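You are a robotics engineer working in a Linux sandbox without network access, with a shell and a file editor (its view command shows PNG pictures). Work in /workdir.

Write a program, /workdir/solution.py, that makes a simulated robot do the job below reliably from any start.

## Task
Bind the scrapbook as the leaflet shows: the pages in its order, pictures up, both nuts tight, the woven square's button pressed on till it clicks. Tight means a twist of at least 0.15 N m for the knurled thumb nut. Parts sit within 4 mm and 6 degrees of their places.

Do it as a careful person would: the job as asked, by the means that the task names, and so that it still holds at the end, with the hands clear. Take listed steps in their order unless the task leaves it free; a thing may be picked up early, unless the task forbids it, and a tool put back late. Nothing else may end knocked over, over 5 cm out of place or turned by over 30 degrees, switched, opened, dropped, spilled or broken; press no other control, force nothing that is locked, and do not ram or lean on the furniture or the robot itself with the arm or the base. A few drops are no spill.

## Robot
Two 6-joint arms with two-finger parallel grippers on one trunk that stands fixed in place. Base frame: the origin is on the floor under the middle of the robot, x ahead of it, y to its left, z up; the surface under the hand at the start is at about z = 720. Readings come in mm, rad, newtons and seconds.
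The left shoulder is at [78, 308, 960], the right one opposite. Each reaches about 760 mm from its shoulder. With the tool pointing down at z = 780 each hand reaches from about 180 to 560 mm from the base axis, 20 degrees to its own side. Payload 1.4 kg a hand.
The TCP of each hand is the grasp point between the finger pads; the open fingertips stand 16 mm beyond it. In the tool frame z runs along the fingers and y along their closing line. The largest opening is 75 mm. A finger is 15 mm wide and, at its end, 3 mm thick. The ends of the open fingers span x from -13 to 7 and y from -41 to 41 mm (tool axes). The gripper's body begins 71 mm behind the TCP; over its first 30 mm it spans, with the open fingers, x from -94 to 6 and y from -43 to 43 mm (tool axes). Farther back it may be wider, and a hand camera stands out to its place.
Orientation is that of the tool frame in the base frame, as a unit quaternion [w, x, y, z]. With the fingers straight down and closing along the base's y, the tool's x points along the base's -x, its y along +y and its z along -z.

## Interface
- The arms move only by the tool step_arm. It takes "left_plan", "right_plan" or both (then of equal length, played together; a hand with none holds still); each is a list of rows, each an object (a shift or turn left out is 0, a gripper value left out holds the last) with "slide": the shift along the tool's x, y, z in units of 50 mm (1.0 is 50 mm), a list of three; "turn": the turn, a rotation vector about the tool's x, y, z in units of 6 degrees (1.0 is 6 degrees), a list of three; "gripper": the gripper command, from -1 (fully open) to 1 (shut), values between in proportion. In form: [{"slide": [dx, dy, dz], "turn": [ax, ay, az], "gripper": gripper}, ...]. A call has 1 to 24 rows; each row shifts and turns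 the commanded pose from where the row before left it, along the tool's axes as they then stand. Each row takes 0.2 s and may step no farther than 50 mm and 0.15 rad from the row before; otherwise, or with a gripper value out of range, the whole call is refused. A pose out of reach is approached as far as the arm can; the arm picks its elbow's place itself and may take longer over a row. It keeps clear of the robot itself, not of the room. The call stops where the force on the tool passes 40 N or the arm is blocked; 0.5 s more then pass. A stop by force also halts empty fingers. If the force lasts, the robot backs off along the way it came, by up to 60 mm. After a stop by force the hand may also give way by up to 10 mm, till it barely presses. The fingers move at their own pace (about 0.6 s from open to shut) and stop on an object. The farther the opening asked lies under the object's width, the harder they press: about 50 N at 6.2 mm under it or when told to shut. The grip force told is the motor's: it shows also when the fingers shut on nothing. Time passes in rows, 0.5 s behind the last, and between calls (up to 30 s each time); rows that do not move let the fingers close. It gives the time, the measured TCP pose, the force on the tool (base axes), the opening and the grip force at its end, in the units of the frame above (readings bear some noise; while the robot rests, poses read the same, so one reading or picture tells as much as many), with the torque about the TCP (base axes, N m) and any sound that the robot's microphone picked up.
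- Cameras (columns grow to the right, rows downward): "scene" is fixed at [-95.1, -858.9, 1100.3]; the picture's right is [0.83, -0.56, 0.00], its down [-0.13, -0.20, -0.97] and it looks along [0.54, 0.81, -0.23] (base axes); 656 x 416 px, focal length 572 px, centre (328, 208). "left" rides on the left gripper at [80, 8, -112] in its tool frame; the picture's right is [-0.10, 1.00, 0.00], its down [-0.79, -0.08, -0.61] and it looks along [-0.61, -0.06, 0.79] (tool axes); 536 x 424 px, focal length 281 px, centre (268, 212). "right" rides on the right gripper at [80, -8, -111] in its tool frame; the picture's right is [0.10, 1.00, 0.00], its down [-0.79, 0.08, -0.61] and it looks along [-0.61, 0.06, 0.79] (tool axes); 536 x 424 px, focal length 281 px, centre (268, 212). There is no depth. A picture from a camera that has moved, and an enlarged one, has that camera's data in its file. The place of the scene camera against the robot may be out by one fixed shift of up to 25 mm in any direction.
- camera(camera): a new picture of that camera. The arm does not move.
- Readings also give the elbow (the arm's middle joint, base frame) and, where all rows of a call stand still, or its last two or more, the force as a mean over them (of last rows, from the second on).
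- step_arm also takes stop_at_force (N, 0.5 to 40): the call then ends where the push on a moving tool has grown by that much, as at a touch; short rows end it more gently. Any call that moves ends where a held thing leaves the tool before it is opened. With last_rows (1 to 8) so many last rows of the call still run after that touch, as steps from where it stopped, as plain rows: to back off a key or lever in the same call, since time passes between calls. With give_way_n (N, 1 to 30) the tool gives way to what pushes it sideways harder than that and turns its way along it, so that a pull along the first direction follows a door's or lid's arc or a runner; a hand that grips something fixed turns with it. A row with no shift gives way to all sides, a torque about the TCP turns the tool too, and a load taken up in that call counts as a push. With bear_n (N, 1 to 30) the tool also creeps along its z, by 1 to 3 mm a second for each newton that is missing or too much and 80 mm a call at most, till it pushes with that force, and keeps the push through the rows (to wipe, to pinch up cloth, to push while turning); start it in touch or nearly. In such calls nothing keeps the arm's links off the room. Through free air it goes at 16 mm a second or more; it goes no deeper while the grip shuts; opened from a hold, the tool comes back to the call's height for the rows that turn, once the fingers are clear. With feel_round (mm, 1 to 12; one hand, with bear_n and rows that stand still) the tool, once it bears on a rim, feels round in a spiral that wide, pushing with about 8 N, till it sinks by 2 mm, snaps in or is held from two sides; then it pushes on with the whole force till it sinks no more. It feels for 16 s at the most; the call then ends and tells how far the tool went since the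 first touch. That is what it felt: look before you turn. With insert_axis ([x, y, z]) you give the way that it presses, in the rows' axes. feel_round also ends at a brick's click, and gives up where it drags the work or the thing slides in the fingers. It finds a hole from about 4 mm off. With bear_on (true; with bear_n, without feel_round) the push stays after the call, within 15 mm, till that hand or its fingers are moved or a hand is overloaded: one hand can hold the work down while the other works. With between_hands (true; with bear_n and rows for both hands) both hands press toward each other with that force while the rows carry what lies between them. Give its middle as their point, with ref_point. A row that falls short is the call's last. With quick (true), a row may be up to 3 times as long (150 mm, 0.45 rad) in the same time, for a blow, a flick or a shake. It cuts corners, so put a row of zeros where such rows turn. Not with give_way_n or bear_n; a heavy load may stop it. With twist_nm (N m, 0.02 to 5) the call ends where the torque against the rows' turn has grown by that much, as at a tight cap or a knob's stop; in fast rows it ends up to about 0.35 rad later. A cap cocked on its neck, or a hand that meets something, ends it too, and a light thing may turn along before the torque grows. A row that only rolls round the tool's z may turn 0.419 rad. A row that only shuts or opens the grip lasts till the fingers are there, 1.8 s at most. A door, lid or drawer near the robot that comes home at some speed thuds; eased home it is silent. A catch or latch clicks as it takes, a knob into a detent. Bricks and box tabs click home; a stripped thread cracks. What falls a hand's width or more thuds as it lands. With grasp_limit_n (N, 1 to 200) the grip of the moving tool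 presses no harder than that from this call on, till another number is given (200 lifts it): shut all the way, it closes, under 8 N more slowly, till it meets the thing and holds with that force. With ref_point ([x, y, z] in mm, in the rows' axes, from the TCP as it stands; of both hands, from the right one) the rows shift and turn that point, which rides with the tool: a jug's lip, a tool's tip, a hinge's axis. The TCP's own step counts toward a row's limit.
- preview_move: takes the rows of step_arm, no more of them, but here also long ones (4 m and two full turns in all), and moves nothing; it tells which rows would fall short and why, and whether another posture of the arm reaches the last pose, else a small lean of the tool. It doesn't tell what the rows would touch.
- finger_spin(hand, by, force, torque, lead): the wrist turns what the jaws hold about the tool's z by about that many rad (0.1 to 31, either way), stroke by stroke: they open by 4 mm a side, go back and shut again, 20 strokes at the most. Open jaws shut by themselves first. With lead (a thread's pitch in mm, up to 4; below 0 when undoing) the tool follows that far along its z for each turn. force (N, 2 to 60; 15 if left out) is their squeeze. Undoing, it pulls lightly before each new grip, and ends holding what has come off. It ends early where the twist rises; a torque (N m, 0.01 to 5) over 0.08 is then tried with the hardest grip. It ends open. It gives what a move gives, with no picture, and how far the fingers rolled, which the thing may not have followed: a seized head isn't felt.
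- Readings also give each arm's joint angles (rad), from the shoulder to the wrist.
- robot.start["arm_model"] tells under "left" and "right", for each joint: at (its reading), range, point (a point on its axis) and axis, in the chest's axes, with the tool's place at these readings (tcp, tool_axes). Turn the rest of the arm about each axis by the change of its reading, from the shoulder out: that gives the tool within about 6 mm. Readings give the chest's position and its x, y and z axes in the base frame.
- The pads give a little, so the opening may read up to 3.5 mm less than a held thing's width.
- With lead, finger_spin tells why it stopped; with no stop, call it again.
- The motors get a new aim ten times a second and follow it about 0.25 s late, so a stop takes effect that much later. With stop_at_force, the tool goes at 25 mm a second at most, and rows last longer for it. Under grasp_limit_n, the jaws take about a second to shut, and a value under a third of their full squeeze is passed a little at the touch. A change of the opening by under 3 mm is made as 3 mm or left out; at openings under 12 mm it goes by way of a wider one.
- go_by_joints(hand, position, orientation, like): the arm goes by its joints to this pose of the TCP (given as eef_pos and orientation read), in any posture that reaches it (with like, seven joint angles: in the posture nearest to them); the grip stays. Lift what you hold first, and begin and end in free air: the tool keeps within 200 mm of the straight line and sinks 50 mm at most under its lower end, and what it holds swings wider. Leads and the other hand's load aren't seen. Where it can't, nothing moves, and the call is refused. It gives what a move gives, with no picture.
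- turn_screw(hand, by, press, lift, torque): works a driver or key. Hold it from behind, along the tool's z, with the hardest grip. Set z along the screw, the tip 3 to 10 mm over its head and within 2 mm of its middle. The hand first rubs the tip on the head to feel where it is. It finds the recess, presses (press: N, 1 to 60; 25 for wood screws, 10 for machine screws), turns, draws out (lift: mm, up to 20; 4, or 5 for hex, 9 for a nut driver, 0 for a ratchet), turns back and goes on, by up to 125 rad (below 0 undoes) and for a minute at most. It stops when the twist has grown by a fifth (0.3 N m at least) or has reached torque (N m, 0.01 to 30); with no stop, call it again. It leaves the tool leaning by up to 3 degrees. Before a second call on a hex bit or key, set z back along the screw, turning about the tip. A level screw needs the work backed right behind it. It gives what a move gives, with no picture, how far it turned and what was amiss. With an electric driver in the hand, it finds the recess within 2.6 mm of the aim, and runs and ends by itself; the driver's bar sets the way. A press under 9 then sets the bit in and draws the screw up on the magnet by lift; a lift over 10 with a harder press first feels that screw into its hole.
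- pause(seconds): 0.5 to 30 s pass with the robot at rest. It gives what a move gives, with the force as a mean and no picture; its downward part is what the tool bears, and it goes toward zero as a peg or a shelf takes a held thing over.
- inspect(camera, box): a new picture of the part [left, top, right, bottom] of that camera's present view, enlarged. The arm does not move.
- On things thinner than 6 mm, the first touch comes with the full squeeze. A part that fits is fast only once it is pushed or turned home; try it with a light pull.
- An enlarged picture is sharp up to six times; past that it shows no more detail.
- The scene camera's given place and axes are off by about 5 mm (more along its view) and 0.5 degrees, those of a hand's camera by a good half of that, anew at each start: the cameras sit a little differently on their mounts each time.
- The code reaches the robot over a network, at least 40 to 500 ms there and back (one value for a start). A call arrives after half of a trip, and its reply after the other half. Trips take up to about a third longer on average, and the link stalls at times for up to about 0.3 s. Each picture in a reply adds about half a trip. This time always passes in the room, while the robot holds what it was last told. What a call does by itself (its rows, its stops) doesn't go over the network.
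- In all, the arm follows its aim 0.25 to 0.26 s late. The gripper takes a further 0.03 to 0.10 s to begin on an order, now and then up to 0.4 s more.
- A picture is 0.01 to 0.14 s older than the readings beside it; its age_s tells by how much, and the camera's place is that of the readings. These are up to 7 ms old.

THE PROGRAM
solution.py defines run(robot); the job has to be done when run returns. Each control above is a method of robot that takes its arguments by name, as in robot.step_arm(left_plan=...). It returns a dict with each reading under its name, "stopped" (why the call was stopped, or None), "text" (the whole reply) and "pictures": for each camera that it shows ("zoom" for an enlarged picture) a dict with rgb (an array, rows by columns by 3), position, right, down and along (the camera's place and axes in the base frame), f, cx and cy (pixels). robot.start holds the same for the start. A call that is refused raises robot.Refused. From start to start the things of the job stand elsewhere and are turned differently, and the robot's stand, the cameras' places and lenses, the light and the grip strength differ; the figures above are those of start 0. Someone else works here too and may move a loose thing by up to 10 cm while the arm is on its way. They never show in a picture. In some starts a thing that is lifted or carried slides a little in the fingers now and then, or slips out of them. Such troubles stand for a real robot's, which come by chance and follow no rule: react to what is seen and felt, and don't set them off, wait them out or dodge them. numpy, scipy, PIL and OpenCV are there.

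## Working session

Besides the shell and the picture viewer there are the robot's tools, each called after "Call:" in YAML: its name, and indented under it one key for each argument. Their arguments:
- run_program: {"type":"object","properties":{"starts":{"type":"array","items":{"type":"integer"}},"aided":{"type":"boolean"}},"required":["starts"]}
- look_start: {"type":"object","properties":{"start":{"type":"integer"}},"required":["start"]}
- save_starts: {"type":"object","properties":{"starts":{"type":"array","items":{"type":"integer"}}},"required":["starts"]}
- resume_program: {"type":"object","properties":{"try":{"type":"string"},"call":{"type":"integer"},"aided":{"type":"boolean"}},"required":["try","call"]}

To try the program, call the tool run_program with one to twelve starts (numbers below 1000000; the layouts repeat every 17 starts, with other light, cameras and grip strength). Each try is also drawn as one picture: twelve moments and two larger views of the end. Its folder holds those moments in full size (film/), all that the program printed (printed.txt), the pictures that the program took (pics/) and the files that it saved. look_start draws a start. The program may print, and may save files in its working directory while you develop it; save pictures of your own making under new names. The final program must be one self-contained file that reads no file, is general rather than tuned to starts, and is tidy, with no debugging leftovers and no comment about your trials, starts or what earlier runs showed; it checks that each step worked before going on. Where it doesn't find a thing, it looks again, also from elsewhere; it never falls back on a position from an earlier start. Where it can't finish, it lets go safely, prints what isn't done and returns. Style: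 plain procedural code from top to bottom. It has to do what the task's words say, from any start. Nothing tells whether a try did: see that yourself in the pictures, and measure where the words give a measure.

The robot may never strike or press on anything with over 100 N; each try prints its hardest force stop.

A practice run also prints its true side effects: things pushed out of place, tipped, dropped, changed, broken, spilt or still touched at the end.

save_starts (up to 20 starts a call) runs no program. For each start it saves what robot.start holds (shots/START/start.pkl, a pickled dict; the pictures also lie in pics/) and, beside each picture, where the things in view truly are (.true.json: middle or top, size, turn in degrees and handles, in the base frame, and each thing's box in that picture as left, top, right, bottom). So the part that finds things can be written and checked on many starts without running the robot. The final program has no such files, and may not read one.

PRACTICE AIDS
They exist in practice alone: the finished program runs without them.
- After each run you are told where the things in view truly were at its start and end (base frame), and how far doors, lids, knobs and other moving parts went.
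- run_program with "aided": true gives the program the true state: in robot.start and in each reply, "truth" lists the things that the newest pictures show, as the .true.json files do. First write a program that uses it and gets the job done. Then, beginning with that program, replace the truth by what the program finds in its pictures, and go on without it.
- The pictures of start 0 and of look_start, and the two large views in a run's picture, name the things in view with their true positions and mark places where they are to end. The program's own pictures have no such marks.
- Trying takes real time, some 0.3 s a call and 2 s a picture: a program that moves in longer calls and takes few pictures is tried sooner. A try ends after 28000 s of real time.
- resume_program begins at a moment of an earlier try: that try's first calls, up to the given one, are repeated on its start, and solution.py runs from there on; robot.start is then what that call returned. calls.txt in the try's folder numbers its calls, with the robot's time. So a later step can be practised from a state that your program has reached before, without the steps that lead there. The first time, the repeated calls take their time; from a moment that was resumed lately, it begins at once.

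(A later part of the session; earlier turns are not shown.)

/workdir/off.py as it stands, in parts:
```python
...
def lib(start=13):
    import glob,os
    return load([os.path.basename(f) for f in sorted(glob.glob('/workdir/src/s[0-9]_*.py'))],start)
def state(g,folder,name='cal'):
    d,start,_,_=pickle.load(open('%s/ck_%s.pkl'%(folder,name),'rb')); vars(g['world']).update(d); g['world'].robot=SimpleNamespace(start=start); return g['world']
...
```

View /workdir/runs/032_start118/film.png

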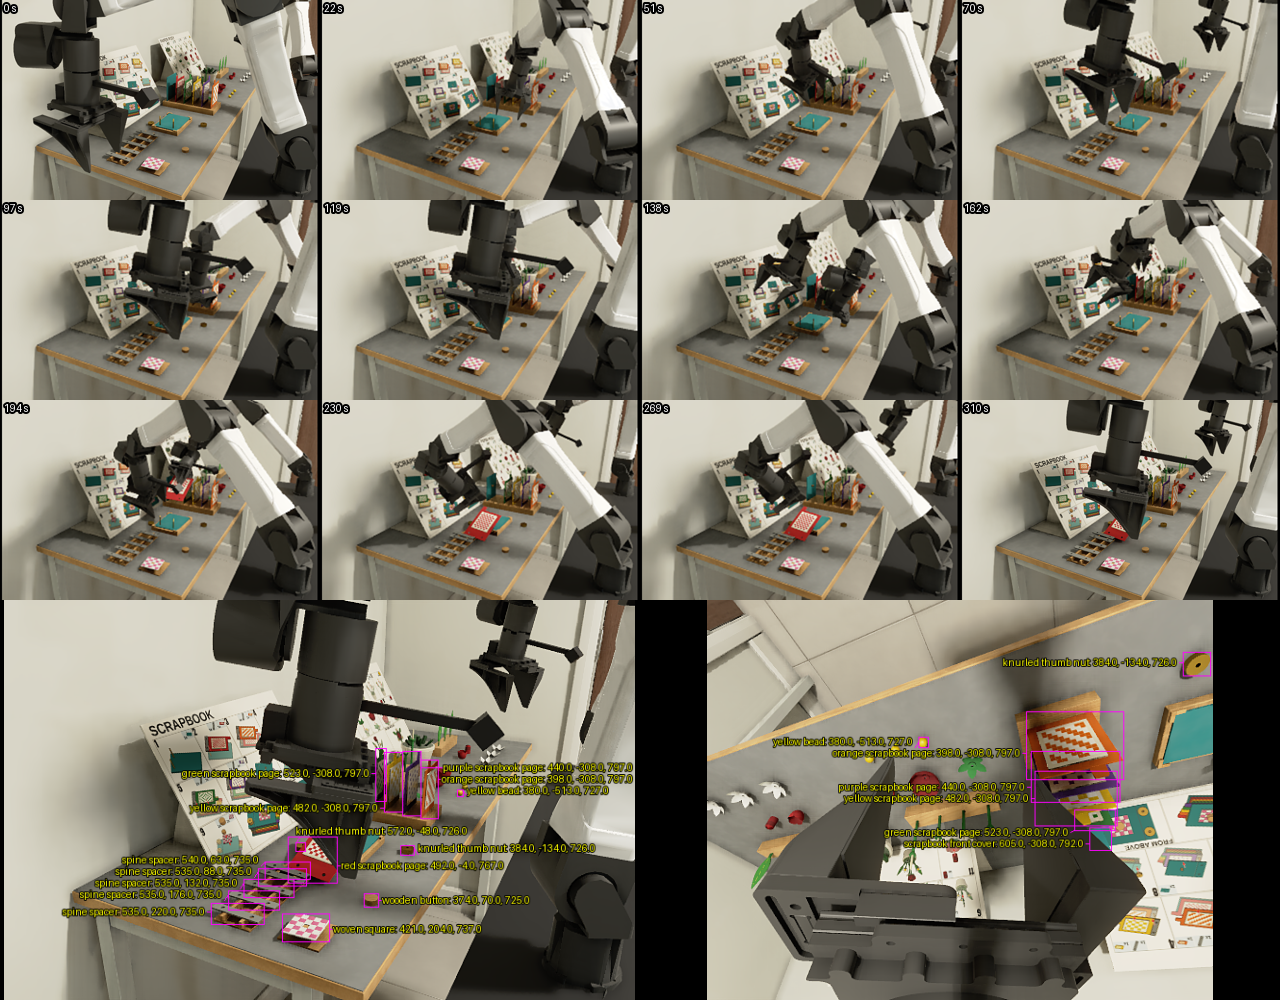

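```bash
cd /workdir && cat > an19.py <<'E'
import re,sys,glob,numpy as np
np.set_printoptions(precision=1,suppress=True,linewidth=200)
for f in sorted(glob.glob('runs/%s_start*/notes.txt'%sys.argv[1])):
    print('==',f)
    kind=None; out=[]
    for l in open(f):
        if '----' in l:
            if kind: print(' ',kind,*out)
            kind=l.split()[-1]; out=[]; first=True; dips=0
        m=re.search(r'seen (\S+) \[(.*?)\] moved \[(.*?)\]',l)
        if m:
            mv=np.array(m[3].split(),float)
            if first or np.linalg.norm(mv)>2.5: out.append(('%s%s'%('' if first else '!',mv)))
            first=False; last=np.array(m[2].split(),float)
        if ' dip ' in l: out.append('d%.1f'%last[2])
        m=re.search(r'laid (\S+) \[(.*?)\]',l)
        if m: out.append('L%s %s'%(m[1],np.array(m[2].split(),float)[:3]))
    print(' ',kind,*out)
E
python3 an19.py 032 | cut -c1-210
```

```text
== runs/032_start102/notes.txt
  red [ 3.5 -4.3 -0.4] d37.9 d29.7 L0.90 [ 0.2 -0.1  1.8]
  spacer [ 0.2  2.2 -0.1] d32.8 L0.91 [ 0.1 -0.3 -0.9]
  orange [-0.1 -2.9 -0.3] d38.4 d30.9 L0.89 [ 0.3 -0.5  2. ]
  spacer [-0.1  1.1 -2.6] d33.4 L0.81 [-1.1  0.1 -1. ]
  yellow [ 3.1 -4.8  0.1] d37.9 d38.6 d38.6 d37.8 d38.8 d38.6 d31.8 L0.90 [-0.5  0.1  1.9]
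  spacer [-1.   1.4 -1.5] d28.3 L0.80 [-0.2 -0.3 -1.4]
  green [ 1.6 -5.7 -1.5] d36.8 d37.3 d37.2 d37.3 d37.2 d37.4 d31.9 L0.85 [-0.7 -0.9  0. ]
  spacer [-2.1 -0.2 -1.6] d37.2 d31.2 L0.77 [ 0.8 -0.3 -1.4]
  purple [ 2.8 -3.6 -0.5] d37.4 d35.4 d32.2 L0.85 [ 1.1 -0.2  0.8]
  spacer [ 0.1  2.2 -1.6] d33.5 L0.88 [-0.6  0.  -1.3]
  cover [ 0.4 -1.1  0.6] d38.6 d38.8 d39.1 d39.0 d39.3 d38.8 d29.8 L0.83 [ 0.   0.3 -0.1]
  nut [0.6 0.4 0.1] d33.6
  nut [ 1.1  2.7 -0.8] d37.9 d38.0 d37.9 d37.9 d37.9 d37.9 d37.9 d37.8 d37.8 d37.9 d37.8 d38.0 d38.0 d37.9 d32.9
== runs/032_start103/notes.txt
  red [ 0.7  0.3 -2.8] d29.8 L0.89 [0.2 0.6 0.4]
  spacer [-0.9  0.1 -1.2] d28.1 L0.86 [-1.1  0.  -0.8]
  orange [-0.3 -0.4 -1.6] d29.3 L0.90 [0.7 0.2 0.7]
  spacer [ 0.4  2.2 -1. ] d28.8 L0.87 [-0.5 -0.4 -1. ]
  yellow [-0.2 -1.3 -2.9] d30.0 L0.92 [0.2 0.6 0.3]
  spacer [ 0.2  1.8 -0.5] ![2.1 0.2 1.5] d28.5 L0.88 [ 0.2 -0.5 -1.6]
  green [ 0.6 -0.9 -3.6] d37.3 d32.4 L0.84 [-0.  -0.3 -0.3]
  spacer [ 1.1  2.2 -1. ] d26.4 L0.88 [-0.6  0.1 -0.8]
  purple [-0.2  0.1 -2.5] d30.7 L0.87 [0.1 0.6 0.1]
  spacer [ 1.   2.4 -0.9] d28.6 L0.88 [-0.8  1.1  3.6] L0.90 [-1.3  0.1  4.3] L0.91 [-1.2  0.1  4.2] L0.78 [-0.2  0.5  1.7]
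  cover [-1.   1.4  0.5] d30.4 L0.83 [-1.  -1.5 -0.1]
  nut [-2.3  1.4 -0.3] d33.4
  nut [2.4 0.7 0.2] d32.9
  square [-0.8  1.1 -0.7] d32.3
  button [-0.5 -0.7 -0.8] d34.2 d33.9
== runs/032_start104/notes.txt
  red [-1.9 -1.6 -2.4] d29.8 L0.91 [-0.   0.6 -0.1]
  spacer [ 0.7 -0.7 -0.4] d28.2 L0.90 [-0.4 -0.9 -1.6]
  orange [ 1.6 -0.1 -0.2] d30.8 L0.82 [-0.1  0.8  0.1]
  spacer [-0.2  0.2  0.4] d27.1 L0.85 [-1.3 -0.5 -0.7]
  yellow [ 2.5 -0.8 -0.5] d29.3 L0.82 [-0.2  1.2  0. ]
  spacer [-1.7  0.7 -0.7] d37.2 d37.0 d37.1 d37.2 d37.3 d37.3 d37.2 d37.1 d37.1 d37.2 d37.0 d37.0 d37.2 d27.8 L0.86 [-0.5 -0.1 -1.5]
  green [ 2.5 -1.  -1.4] d29.1 L0.88 [-0.2 -0.1  0. ]
  spacer [-0.9  2.   0.7] d29.8 L0.88 [-1.   0.6 -0.8]
  purple [ 1.6 -2.7 -0.6] d26.8 L0.84 [0.  0.5 0. ]
  spacer [ 0.9  0.9 -0.1] d28.0 L0.88 [-0.1 -1.  -1.1]
  cover [ 0.3 -0.1 -1.2] ![-0.9  1.4  2.4] d31.3 ![-0.7  2.3  1.2] L0.80 [-2.   1.4  1.1]
  nut [-0.   0.2 -1.2] ![0.7 1.6 2.3] d33.8
  nut [ 0.  -0.3 -0.7] d32.8
  square [0.1 0.7 1.2] d38.1 d38.2 d38.2 d38.2 d38.1 d38.1 d38.1 d38.2 d37.8 d38.1 d38.3 d38.1 d38.1 d38.1 d38.1 d38.1 d38.4 d38.3 d38.2 d38.2 d38.1 d37.9 d38.0 d38.1 d37.9 d38.2 d38.1 d38.1 d38.2 d38.2 d37.6 d
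  square [-1.4 -1.1 -0.1] d37.9 d37.8 d37.7 d37.7 d37.7 d37.7 d37.7 d37.7 d37.7 d37.8 d37.6 d37.6 d37.6 d37.7 d37.7 d37.8 d32.1
  button
  button
  button
  button
  button
== runs/032_start105/notes.txt
  red [ 2.7 -0.2 -0.9] d28.8 L0.92 [0.8 1.3 0.4]
  spacer [-0.1  2.2 -0.2] d29.2 L0.88 [-0.8 -0.5 -0.6]
  orange [ 0.1 -0.9 -0.7] d29.8 L0.85 [0.  0.6 0.6]
  spacer [ 0.1  2.3 -0.8] d38.5 d38.4 d29.4 L0.88 [-1.3  0.2 -0.8]
  yellow [ 1.9 -1.9 -0.3] d36.4 d30.1 L0.92 [-0.5 -1.3  0.6]
  spacer [ 0.4  1.7 -0.1] d38.1 d28.8 L0.76 [-1.2 -0.2 -1.1]
  green [ 2.  -2.9 -0.7] d36.8 d33.8 L0.91 [-0.1 -0.9  0.5]
  spacer [ 1.1  1.5 -0.5] d38.0 d30.9 L0.81 [-0.4 -0.9 -0.2]
  purple [ 2.1 -2.5  0.6] d37.3 d30.5 L0.91 [-0.3 -0.5  1. ]
  spacer [ 0.7  2.3 -1.2] d29.8 L0.81 [-0.  -0.2 -1. ]
  cover [-0.9  0.  -0.4] d30.7 L0.83 [-0.7 -0.6 -0. ]
  nut [ 1.4  1.7 -0.3] d39.1 d33.0
  nut [-0.5  2.1 -0.6] d32.3
  square [ 0.4  1.1 -0.2] d30.1
  button [ 0.9  2.5 -0.1] d35.5
== runs/032_start106/notes.txt
  red [ 3.3 -0.8 -0.5] d27.5 L0.89 [0.  0.9 0. ]
  spacer [-1.2 -0.4 -2.1] ![2.4 1.2 1.4] d38.2 d31.3 L0.86 [-0.9  0.2 -0.6]
  orange [ 3.  -0.6  0.1] d31.6 L0.89 [-0.7  1.2  1. ]
  spacer [ 0.5 -0.1 -1.1] d37.1 d30.3 L0.82 [ 0.1 -0.6 -1.1]
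  yellow [ 2.6 -1.1 -0.9] d32.4 L0.90 [-0.   1.5  1.1]
  spacer [-0.4  2.3 -4.1] d34.2 L0.54 [ 2.2 -1.2 -3.5] L0.53 [ 0.4  0.7 -1.8] L0.53 [ 0.5  0.8 -1.9] L0.45 [-0.5  1.9 -0.3] L0.44 [-0.5  1.8 -0.1]
== runs/032_start107/notes.txt
  red [ 3.5 -0.6 -0.1] d27.6 L0.91 [0.7 0.4 0.1]
  spacer [-0.3  0.4  0. ] d31.4 L0.82 [-0.5 -1.2 -0.8]
  orange [ 2.3 -1.6 -0.9] d25.7 L0.87 [-0.3 -0.7  0.5]
  spacer [-0.3  2.5 -1.6] d37.6 d31.6 L0.87 [ 0.5 -0.4 -0.9]
  yellow [ 3.5 -2.4 -0.3] d23.9 L0.91 [-1.  -0.8  0.1]
  spacer [-0.9  2.9 -0.2] d28.4 L0.73 [-1.  -0.2 -0.8]
  green [ 4.  -1.8 -1.4] d35.7 d24.9 L0.79 [ 0.1 -1.3  0.9]
  spacer [ 0.3  1.5 -0.6] d28.8 L0.84 [-1.   0.  -1.2]
  purple [ 4.5 -2.9  0.9] d36.9 d37.9 d36.5 d37.2 d31.0 L0.91 [ 0.7 -0.8  0.5]
  spacer [-0.1  1.5 -1.9] d31.2 L0.74 [-1.7  1.   3.9] L0.80 [-1.1  0.9  4.6] L0.79 [-2.2 -0.4  1.3]
  cover [-0.  -0.7  0.3] d30.2 L0.80 [-1.  -0.2  0.3]
  nut [ 1.9 -2.1 -0.2] d38.5 d33.0
  nut [-1.5  0.3  1. ] ![1.1 3.3 0.9] d39.5 d39.4 d39.3 d37.2 ![ 2.1 -0.3  5.1] ![0.7 0.7 2.4] d40.0 d40.2 d40.2 d40.8 d40.5 d41.1 d41.2 d40.9 ![-1.1  0.6 -2.8] ![ 0.8  5.3 -0.4] ![-1.4 -4.1 -3.9] ![0.4 3.4 0.9
  nut [ 0.9 -0.3  2.7] ![ 1.2 -0.8  2.5] ![ 0.4 -1.5  2.5] ![ 1.9 -0.3  2.3] ![ 2.1 -0.4  6.4] ![-1.3  7.5 -1.6] ![ 0.7  3.3 -0.3] ![-0.7  4.2 -0.9] ![-0.2  2.5 -3.9] ![-1.3  4.5 -1.8] ![ 0.2  2.3 -4.6] ![-3.2 
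  nut [ 0.1 -2.2  2.6] ![ 0.  -2.7 -0.1] ![ 0.   4.  -0.1] d44.7 ![ 0.2 -2.  -3. ] d47.8 ![ 0.1 -1.6 -2.4] d48.6 d47.2 d47.9 ![-0.   2.3  3.3] d48.7 d48.5 ![ 0.1  1.5 -2.1] d48.4 ![ 0.2  2.7 -4.2] d44.6 ![ 0.3 
  nut [ 0.3  0.5 -7.5] d45.1 d46.4 d46.0 ![-1.1  3.2  0.5] d46.4 d44.1 d44.6 d45.0 d43.9 d44.8 ![-1.1  3.   3.7] d48.4 ![-0.4  0.8  2.6] ![-2.7  5.9 12.6] ![-0.1  0.3 -9. ] ![ 1.1 -2.5 -0. ] d40.5 d40.4 d40.1 d
  nut [-0.  -2.4 -3.6] ![-0.1 -2.6 -0.1] ![ 0.1  3.  -0.4] d40.2 ![-0.1 -3.6  0.1] d43.1 d41.1 ![-0.2 -4.2 -2.7] d31.3
== runs/032_start108/notes.txt
  red [ 4.1 -2.5 -2.2] ![-1.5  2.4  0.1] d24.6 L0.90 [ 0.4  1.1 -0.1]
  spacer [-1.7 -1.4 -0.5] d28.9 L0.88 [-0.8 -1.  -0.8]
  orange [ 3.3 -2.6 -2.1] d29.2 L0.82 [0.4 0.8 0.3]
  spacer [-1.2 -1.  -0.6] d28.7 L0.89 [-0.1 -0.3 -0.9]
  yellow [ 3.3 -4.2 -1. ] d37.0 d22.5 L0.79 [-0.4 -1.5 -1.1]
  spacer [-2.2  1.8 -0.2] d38.4 d37.7 d37.6 d37.9 d37.2 d37.4 d27.6 L0.89 [ 0.1  0.7 -1.3]
  green [ 4.7 -2.9 -2.2] d32.1 L0.85 [0.1 0.4 0.7]
  spacer [ 0.6 -1.1  1.2] d37.9 d30.1 L0.88 [-0.3 -0.7 -1.1]
  purple [ 1.6 -4.5 -0.4] d37.0 d37.0 d37.0 d37.0 d36.9 d36.9 d36.3 d26.2 L0.83 [-0.5 -1.5 -0.5]
  spacer [2.6 1.  1.6] d30.2 L0.92 [-0.6 -0.1  0.1]
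  cover [-0.6 -0.1  0.3] d40.4 d30.4 L0.83 [-0.7  1.  -0.4]
  nut [ 0.5 -1.1  2.1] d33.7
  nut [ 1.3 -0.9 -1.1] d32.4
  square [-0.4 -0.8 -0. ] ![0.9 2.1 1. ] d37.5 d38.0 d37.9 d35.9 d36.1 d37.5 d37.9 d37.5 d37.5 d33.2
  button [ 1.1 -0.1  0.8] d32.1
== runs/032_start112/notes.txt
  red [ 3.3 -2.1  0.9] d29.4 L0.91 [-0.2  1.   0.5]
  spacer [-1.1  0.7  0.2] d37.0 d36.9 d37.5 d37.4 d32.4 L0.82 [-0.9 -0.5 -1.1]
  orange [ 1.8 -1.   0.5] d30.2 L0.87 [0.5 1.2 0.4]
  spacer [ 0.6  1.7 -0.8] d30.9 L0.81 [-0.6 -0.3 -0.8]
  yellow [ 3.  -1.2 -0.3] d28.2 L0.91 [0.1 1.1 0.4]
  spacer [-0.2  1.  -0.3] d36.9 d37.0 d37.7 d37.1 d38.0 d38.0 d37.9 d37.9 d37.6 d37.5 d37.8 d37.5 d37.8 d37.6 d37.3 d38.1 d38.1 d37.9 d37.4 d30.6 L0.71 [ 1.1 -0.4 -1.6]
  green [ 3.7 -1.4 -1. ] d30.3 L0.89 [ 0.1  0.9 -0.6]
  spacer [-0.6  1.4 -2.2] d25.3 L0.86 [-0.3 -0.8 -1.9]
  purple [ 3.1 -2.3  0.4] d31.0 L0.89 [0.5 1.9 0.7]
  spacer [-0.8  0.9 -2.5] d26.4 L0.82 [-0.1 -0.1 -1.9]
  cover [ 0.3 -0.3  0.9] d30.0 L0.67 [-0.9  0.6 -0.1]
  nut [ 1.  -0.7  1.1] d33.5
  nut
  nut [-1.2  0.4 -0.9] d37.8 d32.7
== runs/032_start113/notes.txt
  red [ 5.7 -2.7  0.8] d28.9 L0.81 [ 1.   0.1 -1.1]
  spacer [-1.   0.9 -1.1] d30.5 L0.88 [-1.4 -0.2 -0.8]
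  orange [ 5.  -1.7  0.4] d29.6 L0.89 [-0.2  0.2 -0.1]
  spacer [ 2.9 -0.6  1.7] d29.5 L0.85 [-0.9 -0.6 -1. ]
  yellow [ 6.8 -2.9 -0.1] d36.6 d30.6 L0.70 [-0.   0.5 -0.4]
  spacer [ 0.3  0.9 -2.3] d35.7 d35.3 d35.9 d32.6 L0.87 [-0.7 -0.3 -2.3]
  green [ 6.  -3.2 -1.5] d25.6 L0.82 [-0.3  0.4 -0.4]
  spacer [-2.1  3.  -0.3] d30.4 L0.88 [-0.8  0.3 -1. ]
  purple [ 5.9 -2.7  1.5] d31.0 L0.89 [-0.5  0.3  0. ]
  spacer [-0.   2.3  0.5] d31.1 L0.91 [ 0.3  0.  -0.1]
  cover [ 0.9 -2.   0. ] d30.8 L0.80 [-0.5 -0.1 -0.2]
  nut [ 1.  -0.8  0.5] d39.4 d33.6
  nut [-0.9 -0.5  0.6] d38.8 d37.6 d38.8 d38.5 d38.2 d38.5 d38.8 d38.9 d38.9 d39.0 d39.0 d33.4
  square [-0.6 -0.5 -0.7] d37.6 d37.6 d37.6 d37.6 d37.7 d37.8 d37.7 d37.7 d36.0 d37.6 d37.6 d37.6 d37.6 d37.6 d38.0 ![-1.4  0.2 -2.4] d37.7 d37.8 d36.0 d36.1 d37.5 d37.7 d37.7 d36.8 d37.8 d37.6 d37.7 d37.8 d37.
  button [-0.6 -0.4 -1.3] d32.0
== runs/032_start116/notes.txt
  red [ 6.3 -4.6 -0.3] d38.5 d36.3 d30.6 L0.89 [ 0.1 -0.6  0.9]
  spacer [-8.5 -0.4  1.4] ![-3.6 -1.5  0.5] ![ 5.2 -0.4 -1.4] d38.7 ![ 6.1  2.  -2.6] d37.8 d33.5 L0.84 [-1.4 -0.6 -1. ]
  orange [ 4.9 -1.4  1.3] d29.4 L0.89 [-0.2  1.1  0.2]
  spacer [ 0.2  1.4 -1.4] d37.7 d31.0 L0.90 [-0.9  0.7 -0.3]
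  yellow [ 4.8 -0.5 -0.7] d32.5 L0.86 [0.7 1.4 0.3]
  spacer [ 2.6 -0.4 -0.1] d28.6 L0.86 [-1.2 -0.1 -1.1]
  green [ 6.9 -3.3 -1.1] d37.0 d36.9 d36.4 d35.7 d37.3 d25.9 L0.89 [-0.2 -0.1  0.3]
  spacer [-0.7  1.  -2.6] d32.7 L0.89 [-0.7  0.3 -0.7]
  purple [ 5.4 -3.7  1.5] d37.9 d36.7 d31.0 L0.88 [-0.1 -0.   1.4]
  spacer [ 1.1  2.  -1.9] d36.4 d36.3 d36.7 d29.4 L0.85 [-0.4 -0.1 -1.5]
  cover [ 1.7 -4.1  1.9] d39.1 d39.0 d38.7 d37.9 d38.7 d39.0 d30.9 L0.83 [-0.5 -0.2  2.4] L0.84 [-1.2 -0.6  3.4] L0.82 [-0.9  0.   3. ] L0.78 [-0.9  1.7 -0.9]
  nut [0.8 0.5 0.5] d33.8
  nut [-0.6  0.5 -1.7] ![0.8 0.4 2.5] d33.1
  square [ 1.8 -0.3  0.6] d38.2 d38.2 d36.5 d36.9 d38.2 d36.2 d38.1 d36.1 d36.8 d36.2 d36.9 d38.0 d38.2 d38.4 d38.1 d38.3 d38.1 d38.1 d38.1 d38.1 d38.0 d36.9 d37.8 d37.2 d37.9 d38.5 d38.3 d38.0 d38.9 d38.9 d39.
  square [-0.2 -0.7  0.5] d38.0 d38.1 d38.1 d36.1 d38.1 d30.4
  button [ 0.4 -0.   0.4] d31.4
== runs/032_start117/notes.txt
  red [ 0.9 -0.   0.4] d28.9 L0.89 [0.  1.1 0.1]
  spacer [-0.8  1.6 -2. ] d29.3 L0.86 [-1.2 -0.4 -0.9]
  orange [ 0.3  0.5 -0.2] d30.0 L0.89 [-0.7  0.7 -0.6]
  spacer [ 0.1  0.8 -0.2] d37.7 d29.8 L0.85 [-0.5 -0.5 -0.6]
  yellow [3.2 0.1 1.1] d30.5 L0.86 [0.4 1.1 0.1]
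  spacer [ 0.9  1.4 -0.8] d30.6 L0.88 [-0.4  0.3 -0.2]
  green [ 1.2 -5.1 -1.1] d36.6 d35.5 d28.7 L0.91 [-1.4 -0.3  0.1]
  spacer [ 1.1  2.5 -1.5] d37.6 d37.6 d37.4 d37.4 d37.6 d37.5 d37.5 d37.5 d37.6 d37.7 d37.6 d37.5 d37.4 d34.5 L0.88 [ 0.1  0.5 -0.9]
  purple [ 3.  -2.6  0.6] d24.3 L0.91 [-0.2 -0.9  0.1]
  spacer [ 0.9  1.6 -2.4] d30.4 L0.93 [-0.5  0.7 -1.2]
  cover [ 1.7 -2.2  0.3] d37.8 d38.0 d38.5 d32.1 L0.82 [-1.2  0.4 -0.1]
  nut [1.2 2.8 0.2] d33.0
  nut [-0.8  1.5 -1.1] d37.5 d32.4
  square [-0.3  1.  -0.4] d37.6 d37.9 d38.1 d38.2 d33.0
  button [-0.   1.2 -1. ] d33.9
== runs/032_start118/notes.txt
  red [ 3.1 -9.7 -2.1] d37.8 d37.5
  red
  red
  red
  red
```

```bash
cd /workdir && cat > an20.py <<'E'
import re,sys,glob,numpy as np,pickle
from off import *
g=lib(0)
np.set_printoptions(precision=1,suppress=True,linewidth=200)
for f in sorted(glob.glob('runs/%s_start*/notes.txt'%sys.argv[1])):
    d=f[:-10]
    try: w=state(g,d,'11cover')
    except FileNotFoundError: continue
    peg=np.linalg.inv(w.book@g['SPINE'])@w.cover@g['PEG']
    kind=None; out=[]
    for l in open(f):
        if '----' in l: kind=l.split()[-1]
        m=re.search(r'seen (\S+) \[(.*?)\] moved \[(.*?)\]',l)
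        if m: last=np.array(m[2].split(),float)
        if ' dip ' in l and kind in('square','button'):
            if last[2]<35.6 or kind=='button': out.append('%s %s'%(kind,np.r_[last[:2]-peg[:2,3],last[2],last[3:5],last[5]-g['heading'](peg)]))
        if 'on peg' in l: out.append(l[10:].strip())
        if 'square plan' in l: out.append(l[10:].strip())
    print('==',f,peg[:3,3],g['heading'](peg)); print('\n'.join(out))
E
python3 an20.py 032; sed -n '/checkpoint 13nut/,/checkpoint 14/p' runs/032_start104/notes.txt | grep -E "seen|dip" | head -44 | cut -c1-130
```

```text
== runs/032_start102/notes.txt [ -0.2 -65.7  28. ] -0.15297648796992522

== runs/032_start103/notes.txt [ -1.1 -67.5  28. ] -0.03435521656875716
square plan 0.8648514790471583 -90 left 15
square [ 0.4 -0.2 32.3  0.1 -0.1 -0. ]
on peg square 0.91 [ 0.15 -0.26 -0.37 -0.36  0.09  0.54]
button [  0.8  -1.4  34.2  -0.1  -0.8 -19.9]
button [  1.   -1.4  33.9  -0.1  -0.6 -20.1]
on peg button 0.77 [ 1.   -0.25 -0.16  0.09  0.5  -0.  ]
on peg square 0.75 [ 1.16  0.03 -0.67  0.24 -0.72  0.61]
== runs/032_start104/notes.txt [ -1.9 -64.7  28. ] 0.1680026565849194
square plan 1.0 0 left 40
square [ 3.5  2.2 32.1 -0.6 -0.1  0.1]
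on peg square 0.90 [ 0.36  0.4  -0.58 -0.33 -0.05 -0.43]
== runs/032_start105/notes.txt [ -1.1 -66.6  28. ] -0.2901444591436304
square plan 0.991 -90 left 10
square [-0.6 -1.  30.1 -0.3 -0.1 -0.1]
on peg square 0.91 [-0.44 -0.72 -0.1  -0.48 -0.16  0.  ]
button [-0.3 -0.3 35.5 -0.1  0.6  0. ]
on peg button 0.82 [ 1.47 -0.09 -0.42 -0.1   0.58 -0.  ]
on peg square 0.76 [ 0.96 -0.19 -1.11  0.09 -0.75 -0.1 ]
== runs/032_start107/notes.txt [ -1.  -66.2  28. ] -0.0014412066376804987

== runs/032_start108/notes.txt [ -0.6 -65.   28. ] 0.03655166349033627
square plan 0.996614907762473 0 left 35
square [ 1.5 -0.4 33.2 -0.2 -0.4  0. ]
on peg square 0.82 [ 0.54 -0.5  -0.07  0.19  0.79  0.91]
button [ 2.3 -0.5 32.1  0.2 -0.8  0. ]
on peg button 0.82 [ 1.22 -0.19  0.32 -0.14  0.64 -0.  ]
on peg square 0.70 [ 1.01 -0.49 -0.51  0.05  0.14  0.68]
== runs/032_start112/notes.txt [ -1.2 -65.4  28. ] -0.27526095893170843

== runs/032_start113/notes.txt [ -0.4 -66.1  28. ] 0.12108864301275575
square plan 1.0 0 left 35
square [ 1.5 -0.3 33.5  0.1 -1.   1.1]
on peg square 0.91 [ 0.09 -0.12 -0.51 -0.24  0.27  1.47]
button [ 2.3  0.1 32.   0.1 -0.6 10. ]
on peg button 0.83 [ 1.61 -0.05 -0.18 -0.47  0.88  0.  ]
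on peg square 0.73 [ 1.26 -0.38 -0.88 -0.53 -0.12  1.25]
== runs/032_start116/notes.txt [ -1.2 -64.3  28. ] -0.20528718445348793
square plan 0.991 -90 left 35
square [-0.5  1.4 30.4 -0.1  0.3 -0.1]
on peg square 0.91 [ 0.01  0.94 -0.34 -0.55 -0.17  0.19]
button [  0.9  -1.2  31.4  -0.7  -1.9 -40.1]
on peg button 0.79 [ 0.64 -1.11  0.07  0.6   0.25 -0.  ]
on peg square 0.72 [ 0.2  -1.07  0.05  0.19 -0.13  0.23]
== runs/032_start117/notes.txt [ -1.8 -65.6  28. ] -0.5669512749224995
square plan 1.0 0 left 25
square [ 1.4 -0.6 33.  -0.2  0.3  0.4]
on peg square 0.84 [ 1.16  0.01 -0.09  0.25  0.67  1.24]
button [ 3.  -0.5 33.9 -0.1 -2.5 -0.3]
on peg button 0.80 [ 1.4  -0.55  0.7  -0.41  1.38  0.  ]
on peg square 0.66 [ 1.04 -0.26 -0.12 -0.87  0.71 -0.18]
2131 p248   seen 0.84 [ -1.51 -63.99  52.29   0.37  -0.38   0.26] moved [0.05 0.66 1.24]
2131 p250   seen 0.84 [ -1.79 -63.97  52.31   0.47  -0.32   0.3 ] moved [-0.28  0.03  0.02]
2136 p252   seen 0.86 [ -1.39 -66.25  38.14  -0.05  -0.43   0.04] moved [-0.16 -0.28  0.15]
2136 p252   dip 0 [0. 0.] [0. 0. 0.] [-0.6 -0.1  0.5]
2140 p254   seen 0.84 [ -2.67 -65.39  38.18  -0.42  -0.33  -0.02] moved [-0.45 -0.22  0.05]
2140 p254   dip 1 [0. 0.] [-0.34  1.25  0.1 ] [-0.7 -0.8  2.7]
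2145 p256   seen 0.82 [ -2.75 -64.68  38.19  -0.42  -0.2   -0.06] moved [-0.04  0.01  0.09]
2145 p256   dip 2 [0. 0.] [0.08 1.58 0.2 ] [-1.7  0.4  3.1]
2149 p258   seen 0.83 [ -2.67 -63.94  38.22  -0.34  -0.24   0.19] moved [-0.1  -0.01  0.18]
2149 p258   dip 3 [0.49 0.35] [0.52 1.56 0.31] [-1.3  0.6  2.7]
2154 p260   seen 0.82 [ -1.68 -64.18  38.09  -0.4   -0.5    0.31] moved [ 0.24 -0.06 -0.11]
2154 p260   dip 4 [-0.19  0.57] [1.16 1.35 0.3 ] [-0.6  0.3  3.1]
2158 p262   seen 0.84 [ -1.94 -64.45  38.11  -0.49  -0.45  -0.16] moved [-0.01  0.28  0.25]
2158 p262   dip 5 [-0.6  0. ] [0.97 1.37 0.23] [-1.2  0.4  3.5]
2162 p264   seen 0.87 [ -1.91 -64.49  38.12  -0.57  -0.64  -0.  ] moved [ 0.05  0.07 -0.07]
2162 p264   dip 6 [-0.19 -0.57] [0.71 1.25 0.39] [-0.2  0.8  2.7]
2167 p266   seen 0.86 [ -2.95 -64.74  38.23  -0.42  -0.22  -0.21] moved [0.15 0.02 0.03]
2167 p266   dip 7 [ 0.49 -0.35] [0.64 0.85 0.48] [-0.5  0.7  3.5]
2172 p268   seen 0.84 [ -2.58 -66.36  37.84  -0.48  -0.23   0.1 ] moved [-0.78 -1.25 -0.63]
2172 p268   dip 8 [ 1.08 -0.52] [1.43 0.68 0.66] [-0.3  1.1  2.4]
2176 p270   seen 0.86 [ -1.85 -65.14  38.08  -0.57  -0.47   0.05] moved [0.53 0.84 0.2 ]
2176 p270   dip 9 [ 0.27 -1.17] [2.36 1.24 0.7 ] [-0.9  0.   2.4]
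2180 p272   seen 0.84 [ -3.23 -64.12  38.27  -0.49  -0.22   0.12] moved [-0.18  0.03  0.2 ]
2180 p272   dip 10 [-0.75 -0.94] [2.49 0.88 0.76] [0.4 1.  2.5]
2185 p274   seen 0.87 [ -3.09 -63.72  38.15  -0.46  -0.42   0.18] moved [ 0.37  0.4  -0.01]
2185 p274   dip 11 [-1.2  0. ] [2.8  0.09 0.78] [-1.1  0.7  2.8]
2189 p276   seen 0.82 [ -3.49 -63.98  38.15  -0.37  -0.14   0.09] moved [-0.12 -0.49  0.01]
2189 p276   dip 12 [-0.75  0.94] [ 2.8  -0.41  0.78] [-1.6  0.5  3. ]
2194 p278   seen 0.83 [ -2.09 -63.11  38.11  -0.53  -0.29   0.28] moved [-0.52 -0.43  0.22]
2194 p278   dip 13 [0.27 1.17] [ 3.23 -0.33  0.82] [-0.9  0.   3.6]
2198 p280   seen 0.89 [ -1.19 -64.3   38.13  -0.61  -0.66   0.21] moved [ 0.47  0.41 -0.34]
2198 p280   dip 14 [1.08 0.52] [ 3.46 -0.54  0.76] [-0.8 -0.8  3.5]
2200 p282   seen 0.84 [ -8.38 -57.13  42.37   0.94   0.86   0.18] moved [-0.08  1.2  -1.05]
2200 p284   seen 0.84 [ -8.27 -57.19  42.33   0.98   0.89   0.21] moved [ 0.1  -0.07 -0.03]
2205 p286   seen 0.84 [ -5.17 -62.22  38.1   -0.34  -0.23  -0.1 ] moved [ 0.05 -0.88  1.32]
2205 p286   dip 0 [0. 0.] [0. 0. 0.] [-2.4  3.9  2.9]
2210 p288   seen 0.86 [ -2.87 -64.26  38.37  -0.38  -0.15   0.31] moved [-0.08  0.36  0.19]
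2210 p288   dip 1 [0. 0.] [ 2.59 -2.06  0.21] [-1.6  0.7  3. ]
2214 p290   seen 0.86 [ -2.97 -64.57  38.29  -0.44   0.1    0.28] moved [0.08 0.28 0.33]
2214 p290   dip 2 [0. 0.] [ 3.1  -2.3   0.14] [-1.6  2.3  3.1]
2219 p292   seen 0.87 [ -2.3  -64.94  38.16  -0.39  -0.26   0.25] moved [-0.02 -0.47 -0.63]
2219 p292   dip 3 [0.49 0.35] [ 3.65 -2.38  0.09] [ 0.1 -0.8  4.1]
2223 p294   seen 0.84 [ -2.91 -64.58  38.16  -0.43  -0.26   0.09] moved [-0.06 -0.2  -0.15]
2223 p294   dip 4 [-0.19  0.57] [ 4.12 -2.09  0.05] [ 0.3 -0.2  1.8]
```

```bash
cd /workdir && sed -n '/checkpoint 05/,$p' runs/032_start106/notes.txt | cut -c1-200; grep -h "watch" runs/032_start1*/notes.txt | awk '{print}' | cut -c11-120 | sort | awk 'NR%4==0' | head -40
```

```text
 520 p085 checkpoint 05yellow call 238
 520 p085 ---- spacer
 529 p087 spacer score 1.00 share 0.83 [ 40.41 127.83  -3.72   0.02  -0.09  -0.18]
 540 p089   near 0.95 [ 1.27  1.29 -0.2  -0.03  0.09  0.38]
 548 p089   grip spacer 15.2 18.5
 560 p091 watch right eye [  86. -244.  171.] share 0.53 [-0.2  -5.82  5.9  -0.41  0.87 -0.17]
 563 p092   seen 0.91 [-0.45  2.47 47.58 -0.61 -0.72 -0.7 ] moved [-0.41  2.3  -4.07]
 563 p093   seen 0.92 [-0.78  3.58 47.09 -0.82 -0.8  -0.97] moved [-0.32  1.11 -0.49]
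 568 p094   seen 0.90 [ 0.56 -0.14 34.37  0.09 -0.13 -0.16] moved [0.55 0.36 0.34]
 570 p095   seen 0.91 [ 0.65 -0.04 34.18  0.12 -0.3   0.1 ] moved [-0.45 -0.54  0.32]
 570 p095   dip 0 [0. 0.] [0. 0. 0.] [-1.1  0.3  5.1]
 578 p096 laid 0.54 [ 2.25 -1.16 -3.47  0.7  -0.66 -0.07]
 586 p098 watch right eye [  39. -147.  200.] share 0.51 [-0.5   1.37  0.69 -0.02 -0.18 -0.02]
 586 p099 laid 0.53 [ 0.38  0.68 -1.8   1.06 -1.05 -1.02]
 602 p099   rub [-1.22 -1.21 -1.18] [-2.5, -2.6, 2.8]
 603 p099   rub [-1.65 -0.53 -0.36] [3.6, 1.1, 1.7]
 605 p099   rub [-0.37 -3.09 -1.29] [-2.3, -0.9, 3.1]
 606 p099   rub [-1.31 -0.81 -1.18] [-0.7, -2.2, 3.1]
 608 p099   rub [-0.07 -2.78 -0.62] [2.9, 1.6, 2.8]
 609 p099   rub [-1.53 -1.22 -1.32] [-2.1, -1.5, 3.5]
 620 p101 watch right eye [  40. -147.  200.] share 0.51 [ 0.28  0.16  0.65 -0.09 -0.14 -0.17]
 620 p102 laid 0.53 [ 0.49  0.78 -1.92  0.71 -1.04 -1.02]
 636 p102   rub [-0.53 -0.51 -1.31] [-3.5, -2.1, 3.4]
 637 p102   rub [-0.63  0.29 -0.34] [3.7, 1.6, 1.2]
 638 p102   rub [ 1.03 -1.97 -0.92] [-1.4, -0.6, 2.6]
 640 p102   rub [-0.53  0.18 -0.44] [1.7, 0.3, 1.5]
 642 p102   rub [ 0.73 -1.48 -0.35] [3.4, 1.7, 2.8]
 643 p102   rub [-0.83 -0.12 -0.84] [-1.0, -1.6, 1.8]
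 659 p104 watch left eye [-36. 147. 216.] share 0.54 [-2.03  0.58  0.68 -0.17 -0.07  0.  ]
 659 p105 laid 0.45 [-0.49  1.89 -0.35 -1.16  1.88  0.01]
 683 p105   rub [-0.24  0.09 -1.06] [-2.4, -1.3, 3.0]
 685 p105   rub [-0.43  0.57 -0.46] [2.8, 1.4, 1.4]
 686 p105   rub [ 0.73 -1.81 -1.13] [-2.3, -1.5, 1.7]
 688 p105   rub [-0.92  0.77 -1.17] [-2.5, -1.3, 2.8]
 689 p105   rub [ 0.82 -1.5  -0.76] [2.8, 1.8, 3.6]
 691 p105   rub [-0.83  0.46 -1.37] [-1.8, -1.8, 3.6]
 705 p107 watch left eye [-37. 147. 214.] share 0.54 [-2.11  0.67  0.55 -0.21  0.01  0.06]
 705 p108 laid 0.44 [-0.52  1.81 -0.15 -1.46  2.08 -0.15]
 705 p108 checkpoint 06spacer call 334
watch left eye [-102.  214.  250.] share 0.44 [-1.59  0.48  1.13 -0.42  0.78 -0.25]
watch left eye [-15. 151. 208.] share 0.52 [ 0.11  0.63  0.87  0.1  -0.68  0.18]
watch left eye [-17. 189. 294.] share 0.72 [-1.47 -1.62  0.62  0.09 -0.26 -0.05]
watch left eye [-21. 197. 298.] share 0.67 [-2.51 -0.39  0.81 -0.63  0.16 -0.13]
watch left eye [-36. 147. 246.] share 0.66 [-2.18 -1.66  0.51  0.28 -0.16  0.04]
watch left eye [-37. 149. 248.] share 0.68 [-1.99 -1.78  1.25  0.38 -0.07 -0.11]
watch left eye [-39. 240. 223.] share 0.40 [-2.4   0.09  0.16  0.56 -0.34 -0.13]
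watch left eye [-46. 182. 305.] share 0.63 [-2.46 -2.36  0.77  0.21 -0.02 -0.11]
watch left eye [-47. 184. 301.] share 0.56 [-2.28 -2.38  0.78  0.67  0.19 -0.07]
watch left eye [-66. 178. 292.] share 0.66 [-1.89 -2.04 -0.39 -0.01 -0.11 -0.19]
watch left eye [-67. 179. 292.] share 0.66 [-1.63 -2.07  0.28  0.09  0.02 -0.08]
watch left eye [-70. 141. 245.] share 0.84 [-0.22  0.27  0.59  0.01  0.17  0.14]
watch left eye [-76. 179. 300.] share 0.59 [-1.75 -0.08  0.83 -0.59  0.09 -0.17]
watch left eye [-80. 167. 209.] share 0.56 [-1.46  0.18  1.18 -0.03  0.95 -0.2 ]
watch left eye [-82. 170. 290.] share 0.46 [-1.54 -1.04  0.48  0.03 -0.57 -0.11]
watch left eye [-85. 176. 295.] share 0.67 [-1.65 -2.49  1.49  0.39 -0.01 -0.09]
watch left eye [-97. 216. 249.] share 0.83 [ 0.14 -0.2   0.49 -0.11 -0.09 -0.02]
watch right eye [  -8. -227.  215.] share 0.42 [-1.85  1.51  0.45  0.   -0.66  0.25]
watch right eye [  14. -159.  205.] share 0.36 [-0.62  1.86  0.58  0.11 -0.44  0.22]
watch right eye [  24. -233.  218.] share 0.41 [-0.8   0.62  1.28  0.35 -0.1   0.18]
watch right eye [  32. -253.  180.] share 0.51 [-0.27 -1.23  0.57 -0.12 -0.38 -0.21]
watch right eye [  34. -226.  211.] share 0.46 [-1.56  1.15 -0.17  0.18 -0.66  0.25]
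watch right eye [  40. -147.  200.] share 0.51 [ 0.28  0.16  0.65 -0.09 -0.14 -0.17]
watch right eye [  91. -251.  170.] share 0.50 [-0.95 -1.31  1.12 -0.13 -0.36 -0.22]
watch right eye [  93. -251.  171.] share 0.42 [-0.67 -1.28  2.43  0.48 -0.42 -0.28]
watch right eye [ -24. -223.  212.] share 0.55 [-0.88  1.49  1.19  0.23 -0.09  0.38]
watch right eye [ -25. -234.  217.] share 0.57 [-0.78  1.72  0.33  0.46 -0.08  0.31]
watch right eye [ -27. -228.  215.] share 0.39 [-1.92  2.48 -0.88 -0.31 -0.73  0.3 ]
watch right eye [ -38. -243.  201.] share 0.65 [-0.72  1.56  0.12  0.48  0.15  0.34]
watch right eye [ -46. -221.  220.] share 0.43 [-1.12  1.76  1.02  0.34 -0.29  0.35]
watch right eye [ -66. -238.  204.] share 0.50 [-0.74  1.33  0.99  0.37 -0.12  0.34]
watch right eye [ -87. -226.  201.] share 0.55 [-2.35 -0.37  3.83 -0.38 -0.95  0.3 ]
```

```bash
cd /workdir && cat > an21.py <<'E'
import re,sys,glob,numpy as np
np.set_printoptions(precision=1,suppress=True,linewidth=200)
rows=[]
for f in sorted(glob.glob('runs/%s_start*/notes.txt'%sys.argv[1])):
    kind=None
    for l in open(f):
        if '----' in l: kind=l.split()[-1]; zs=[]; xy=[]
        m=re.search(r'watch \w+ eye \[(.*?)\] share (\S+) \[(.*?)\]',l)
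        if m: eye=np.array(m[1].split(),float)-[0,52,38]; corr=np.array(m[3].split(),float)
        m=re.search(r'seen (\S+) \[(.*?)\] moved \[(.*?)\]',l)
        if m: last=np.array(m[2].split(),float)
        if ' dip ' in l and kind in sys.argv[2].split(','):
            if last[2]>35: zs.append(last[2]); xy.append(last[:2])
            elif zs:
                z=np.median(zs); ray=eye/eye[2]; u=eye/np.linalg.norm(eye)
                print(f[9:17],kind,len(zs),'z %.1f'%z,'ok at',last[[0,1,5]],'pred',ray[:2]*(z-37.6),'corr along ray %.1f'%(corr[:3]@u),'fails',np.mean(xy,0))
E
python3 an21.py 032 spacer; python3 an21.py 032 cover;  python3 an21.py 032 red,orange,yellow,green,purple
```

```text
start102 spacer 1 z 37.2 ok at [1.1 1.4 0.4] pred [0.1 0.6] corr along ray -0.7 fails [ 1.2 -0.1]
start104 spacer 13 z 37.2 ok at [-1.1  2.4  0.2] pred [0.1 0.7] corr along ray -0.6 fails [-0.3 -0.6]
start105 spacer 2 z 38.4 ok at [0.2 0.5 0.1] pred [ 0.2 -1.3] corr along ray -1.3 fails [-0.9 -0.4]
start105 spacer 1 z 38.1 ok at [-0.4 -0.3  0.1] pred [ 0.1 -0.9] corr along ray -1.2 fails [-2.   1.9]
start105 spacer 1 z 38.0 ok at [-0.7  0.5 -0. ] pred [ 0.1 -0.6] corr along ray -1.1 fails [-2.  1.]
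start106 spacer 1 z 38.2 ok at [-0.3  0.4 -0.1] pred [ 0.4 -1.3] corr along ray 1.0 fails [2.5 1.7]
start106 spacer 1 z 37.1 ok at [ 0.2 -0.6 -0.2] pred [0.1 0.7] corr along ray -1.5 fails [-0.1 -0.3]
start107 spacer 1 z 37.6 ok at [-0.1 -0.3 -0.1] pred [-0. -0.] corr along ray -0.1 fails [ 0.3 -1.9]
start108 spacer 6 z 37.7 ok at [-1.5  0.4  0.2] pred [-0.  -0.1] corr along ray 0.0 fails [0.6 0.5]
start108 spacer 1 z 37.9 ok at [ 0.  -0.8 -0.1] pred [-0.  -0.5] corr along ray -1.1 fails [-0.4  3.1]
start112 spacer 4 z 37.2 ok at [-0.7  0.9 -0.4] pred [-0.3  0.9] corr along ray 1.3 fails [ 0.4 -0.3]
start112 spacer 19 z 37.7 ok at [-1.7  1.1  0.4] pred [ 0.1 -0.3] corr along ray 1.3 fails [-0.9 -0.5]
start113 spacer 3 z 35.7 ok at [-0.3  1.6 -0. ] pred [1.  3.3] corr along ray 2.8 fails [-0.5 -0.5]
start116 spacer 2 z 38.2 ok at [-0.9  0.2 -0.2] pred [ 0.1 -1.3] corr along ray 0.5 fails [ 2.9 -0.6]
start116 spacer 1 z 37.7 ok at [-0.1 -0.1 -0. ] pred [ 0.  -0.2] corr along ray 1.3 fails [-0.3 -0.5]
start116 spacer 3 z 36.4 ok at [-1.2  2.5 -0.1] pred [-0.9  2.9] corr along ray 2.1 fails [-0.   0.1]
start117 spacer 1 z 37.7 ok at [-0.1  0.7  0.1] pred [-0.  -0.2] corr along ray -0.8 fails [-1.   0.2]
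start117 spacer 13 z 37.5 ok at [-0.1  0.9  0.1] pred [0.  0.1] corr along ray -1.0 fails [-0.2 -0.6]
start102 cover 6 z 38.9 ok at [-0.6  0.2 -0.1] pred [-0.3  1.3] corr along ray 0.5 fails [-0.4  0.5]
start108 cover 1 z 40.4 ok at [-0.2  1.2  0.3] pred [-1.6  2.5] corr along ray -0.7 fails [-2. -1.]
start116 cover 6 z 38.8 ok at [-0.6 -0.8 -0.1] pred [-0.3  0.7] corr along ray 1.2 fails [-0.3  0.4]
start117 cover 3 z 38.0 ok at [-0.2  0.3 -0.3] pred [-0.3  0.5] corr along ray -0.9 fails [-0.7  0.7]
start102 red 1 z 37.9 ok at [-1.4 -1.2 -0. ] pred [-0.   0.2] corr along ray 0.6 fails [0.6 2.9]
start102 orange 1 z 38.4 ok at [-1.5 -1.3 -0.1] pred [-0.1  0.4] corr along ray 0.7 fails [-1.9  3.5]
start102 yellow 6 z 38.6 ok at [-0.6 -1.3 -0.1] pred [-0.1  0.5] corr along ray 1.5 fails [0.3 1.4]
start102 green 6 z 37.2 ok at [ 0.9 -1.6 -0.4] pred [ 0.1 -0.2] corr along ray 1.2 fails [0.1 0.8]
start102 purple 2 z 36.4 ok at [-0.6 -1.4 -0.2] pred [ 0.1 -0.7] corr along ray 0.7 fails [0.3 0.7]
start103 green 1 z 37.3 ok at [-1.  -1.3 -0.2] pred [ 0.1 -0.2] corr along ray -0.2 fails [0.  3.2]
start105 yellow 1 z 36.4 ok at [-0.9 -2.1 -0.3] pred [ 0.3 -0.6] corr along ray 1.1 fails [-1.2  1. ]
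start105 green 1 z 36.8 ok at [-0.1 -0.8 -0.2] pred [ 0.2 -0.4] corr along ray 0.6 fails [0.2 1.3]
start105 purple 1 z 37.3 ok at [-0.2 -0.9 -0.2] pred [ 0.  -0.1] corr along ray 0.4 fails [-0.9  1.1]
start107 green 1 z 35.7 ok at [-0.7 -2.  -0.4] pred [ 0.6 -0.9] corr along ray -0.1 fails [ 0.7 -0.5]
start107 purple 4 z 37.1 ok at [-0.2 -0.8 -0.2] pred [ 0.2 -0.3] corr along ray 0.4 fails [0.4 0.3]
start108 yellow 1 z 37.0 ok at [-2.  -2.1 -0.2] pred [ 0.3 -0.4] corr along ray 1.5 fails [0.4 0.8]
start108 purple 7 z 37.0 ok at [-1.2 -3.3 -0.5] pred [ 0.3 -0.5] corr along ray 1.7 fails [-0.5  0.8]
start113 yellow 1 z 36.6 ok at [-1.   0.2  0.2] pred [ 0.4 -0.7] corr along ray -0.7 fails [-0.5  1.3]
start116 red 2 z 37.4 ok at [-1.7 -0.9  0.2] pred [ 0.  -0.1] corr along ray 1.9 fails [-0.3  1.4]
start116 green 5 z 36.9 ok at [-0.8 -1.1 -0. ] pred [ 0.1 -0.3] corr along ray 1.1 fails [0.3 1.1]
start116 purple 2 z 37.3 ok at [-1.  -1.3 -0.1] pred [ 0.1 -0.2] corr along ray 0.8 fails [0.3 1. ]
start117 green 2 z 36.0 ok at [-1.7 -2.1 -0.1] pred [ 0.5 -0.7] corr along ray 1.4 fails [0.4 0.2]
```

```bash
cd /workdir && sed -n '/checkpoint 01/,/checkpoint 02/p' runs/032_start116/notes.txt | cut -c1-200; grep -n "grip" runs/032_start116/notes.txt | head -3
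```

```text
 220 p048 checkpoint 01red call 108
 220 p048 ---- spacer
 228 p050 spacer score 1.00 share 0.87 [ 47.07 258.91  -3.37  -0.03  -0.1   -0.09]
 238 p052   near 0.95 [ 0.32  2.04  0.18  0.03 -0.1   0.28]
 244 p052   grip spacer 15.1 16.4
 254 p054 watch right eye [  31. -253.  181.] share 0.58 [-0.13 -0.56 -0.07  0.55  0.11 -0.4 ]
 256 p055   seen 0.62 [-8.58  0.11 52.59 -0.45 -0.41  0.18] moved [-8.54 -0.36  1.45]
 256 p056   seen 0.58 [-12.1   -1.48  53.12  -0.    -0.41   0.28] moved [-3.56 -1.5   0.52]
 261 p057   seen 0.62 [ 5.16  0.08 38.68 -0.19  0.53  0.07] moved [ 5.22 -0.4  -1.39]
 261 p057   dip 0 [0. 0.] [0. 0. 0.] [-0.1 -0.4  6.5]
 265 p058   seen 0.93 [ 1.53  5.98 44.4   0.66  0.77 -0.18] moved [ 6.12  2.05 -2.58]
 265 p059   seen 0.93 [ 1.48  6.56 44.17  0.47  0.71 -0.37] moved [-0.03  0.58 -0.22]
 270 p060   seen 0.84 [ 0.54 -1.22 37.77  0.25  0.1  -0.07] moved [ 0.56 -1.03  2.13]
 270 p060   dip 0 [0. 0.] [0. 0. 0.] [-2.   3.1  4.3]
 274 p061   seen 0.88 [-0.88  0.23 33.46  0.46  0.66 -0.24] moved [-0.13 -0.13 -0.27]
 274 p061   dip 1 [0. 0.] [-0.41  0.98  0.05] [ 1.3 -0.2  0.7]
 282 p062 laid 0.84 [-1.37 -0.55 -0.99 -0.83  0.27  0.1 ]
 282 p062 checkpoint 02spacer call 144
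5: 170 p040   grip red 4.0 54.1
26: 244 p052   grip spacer 15.1 16.4
42: 308 p064   grip orange 4.0 54.5
```

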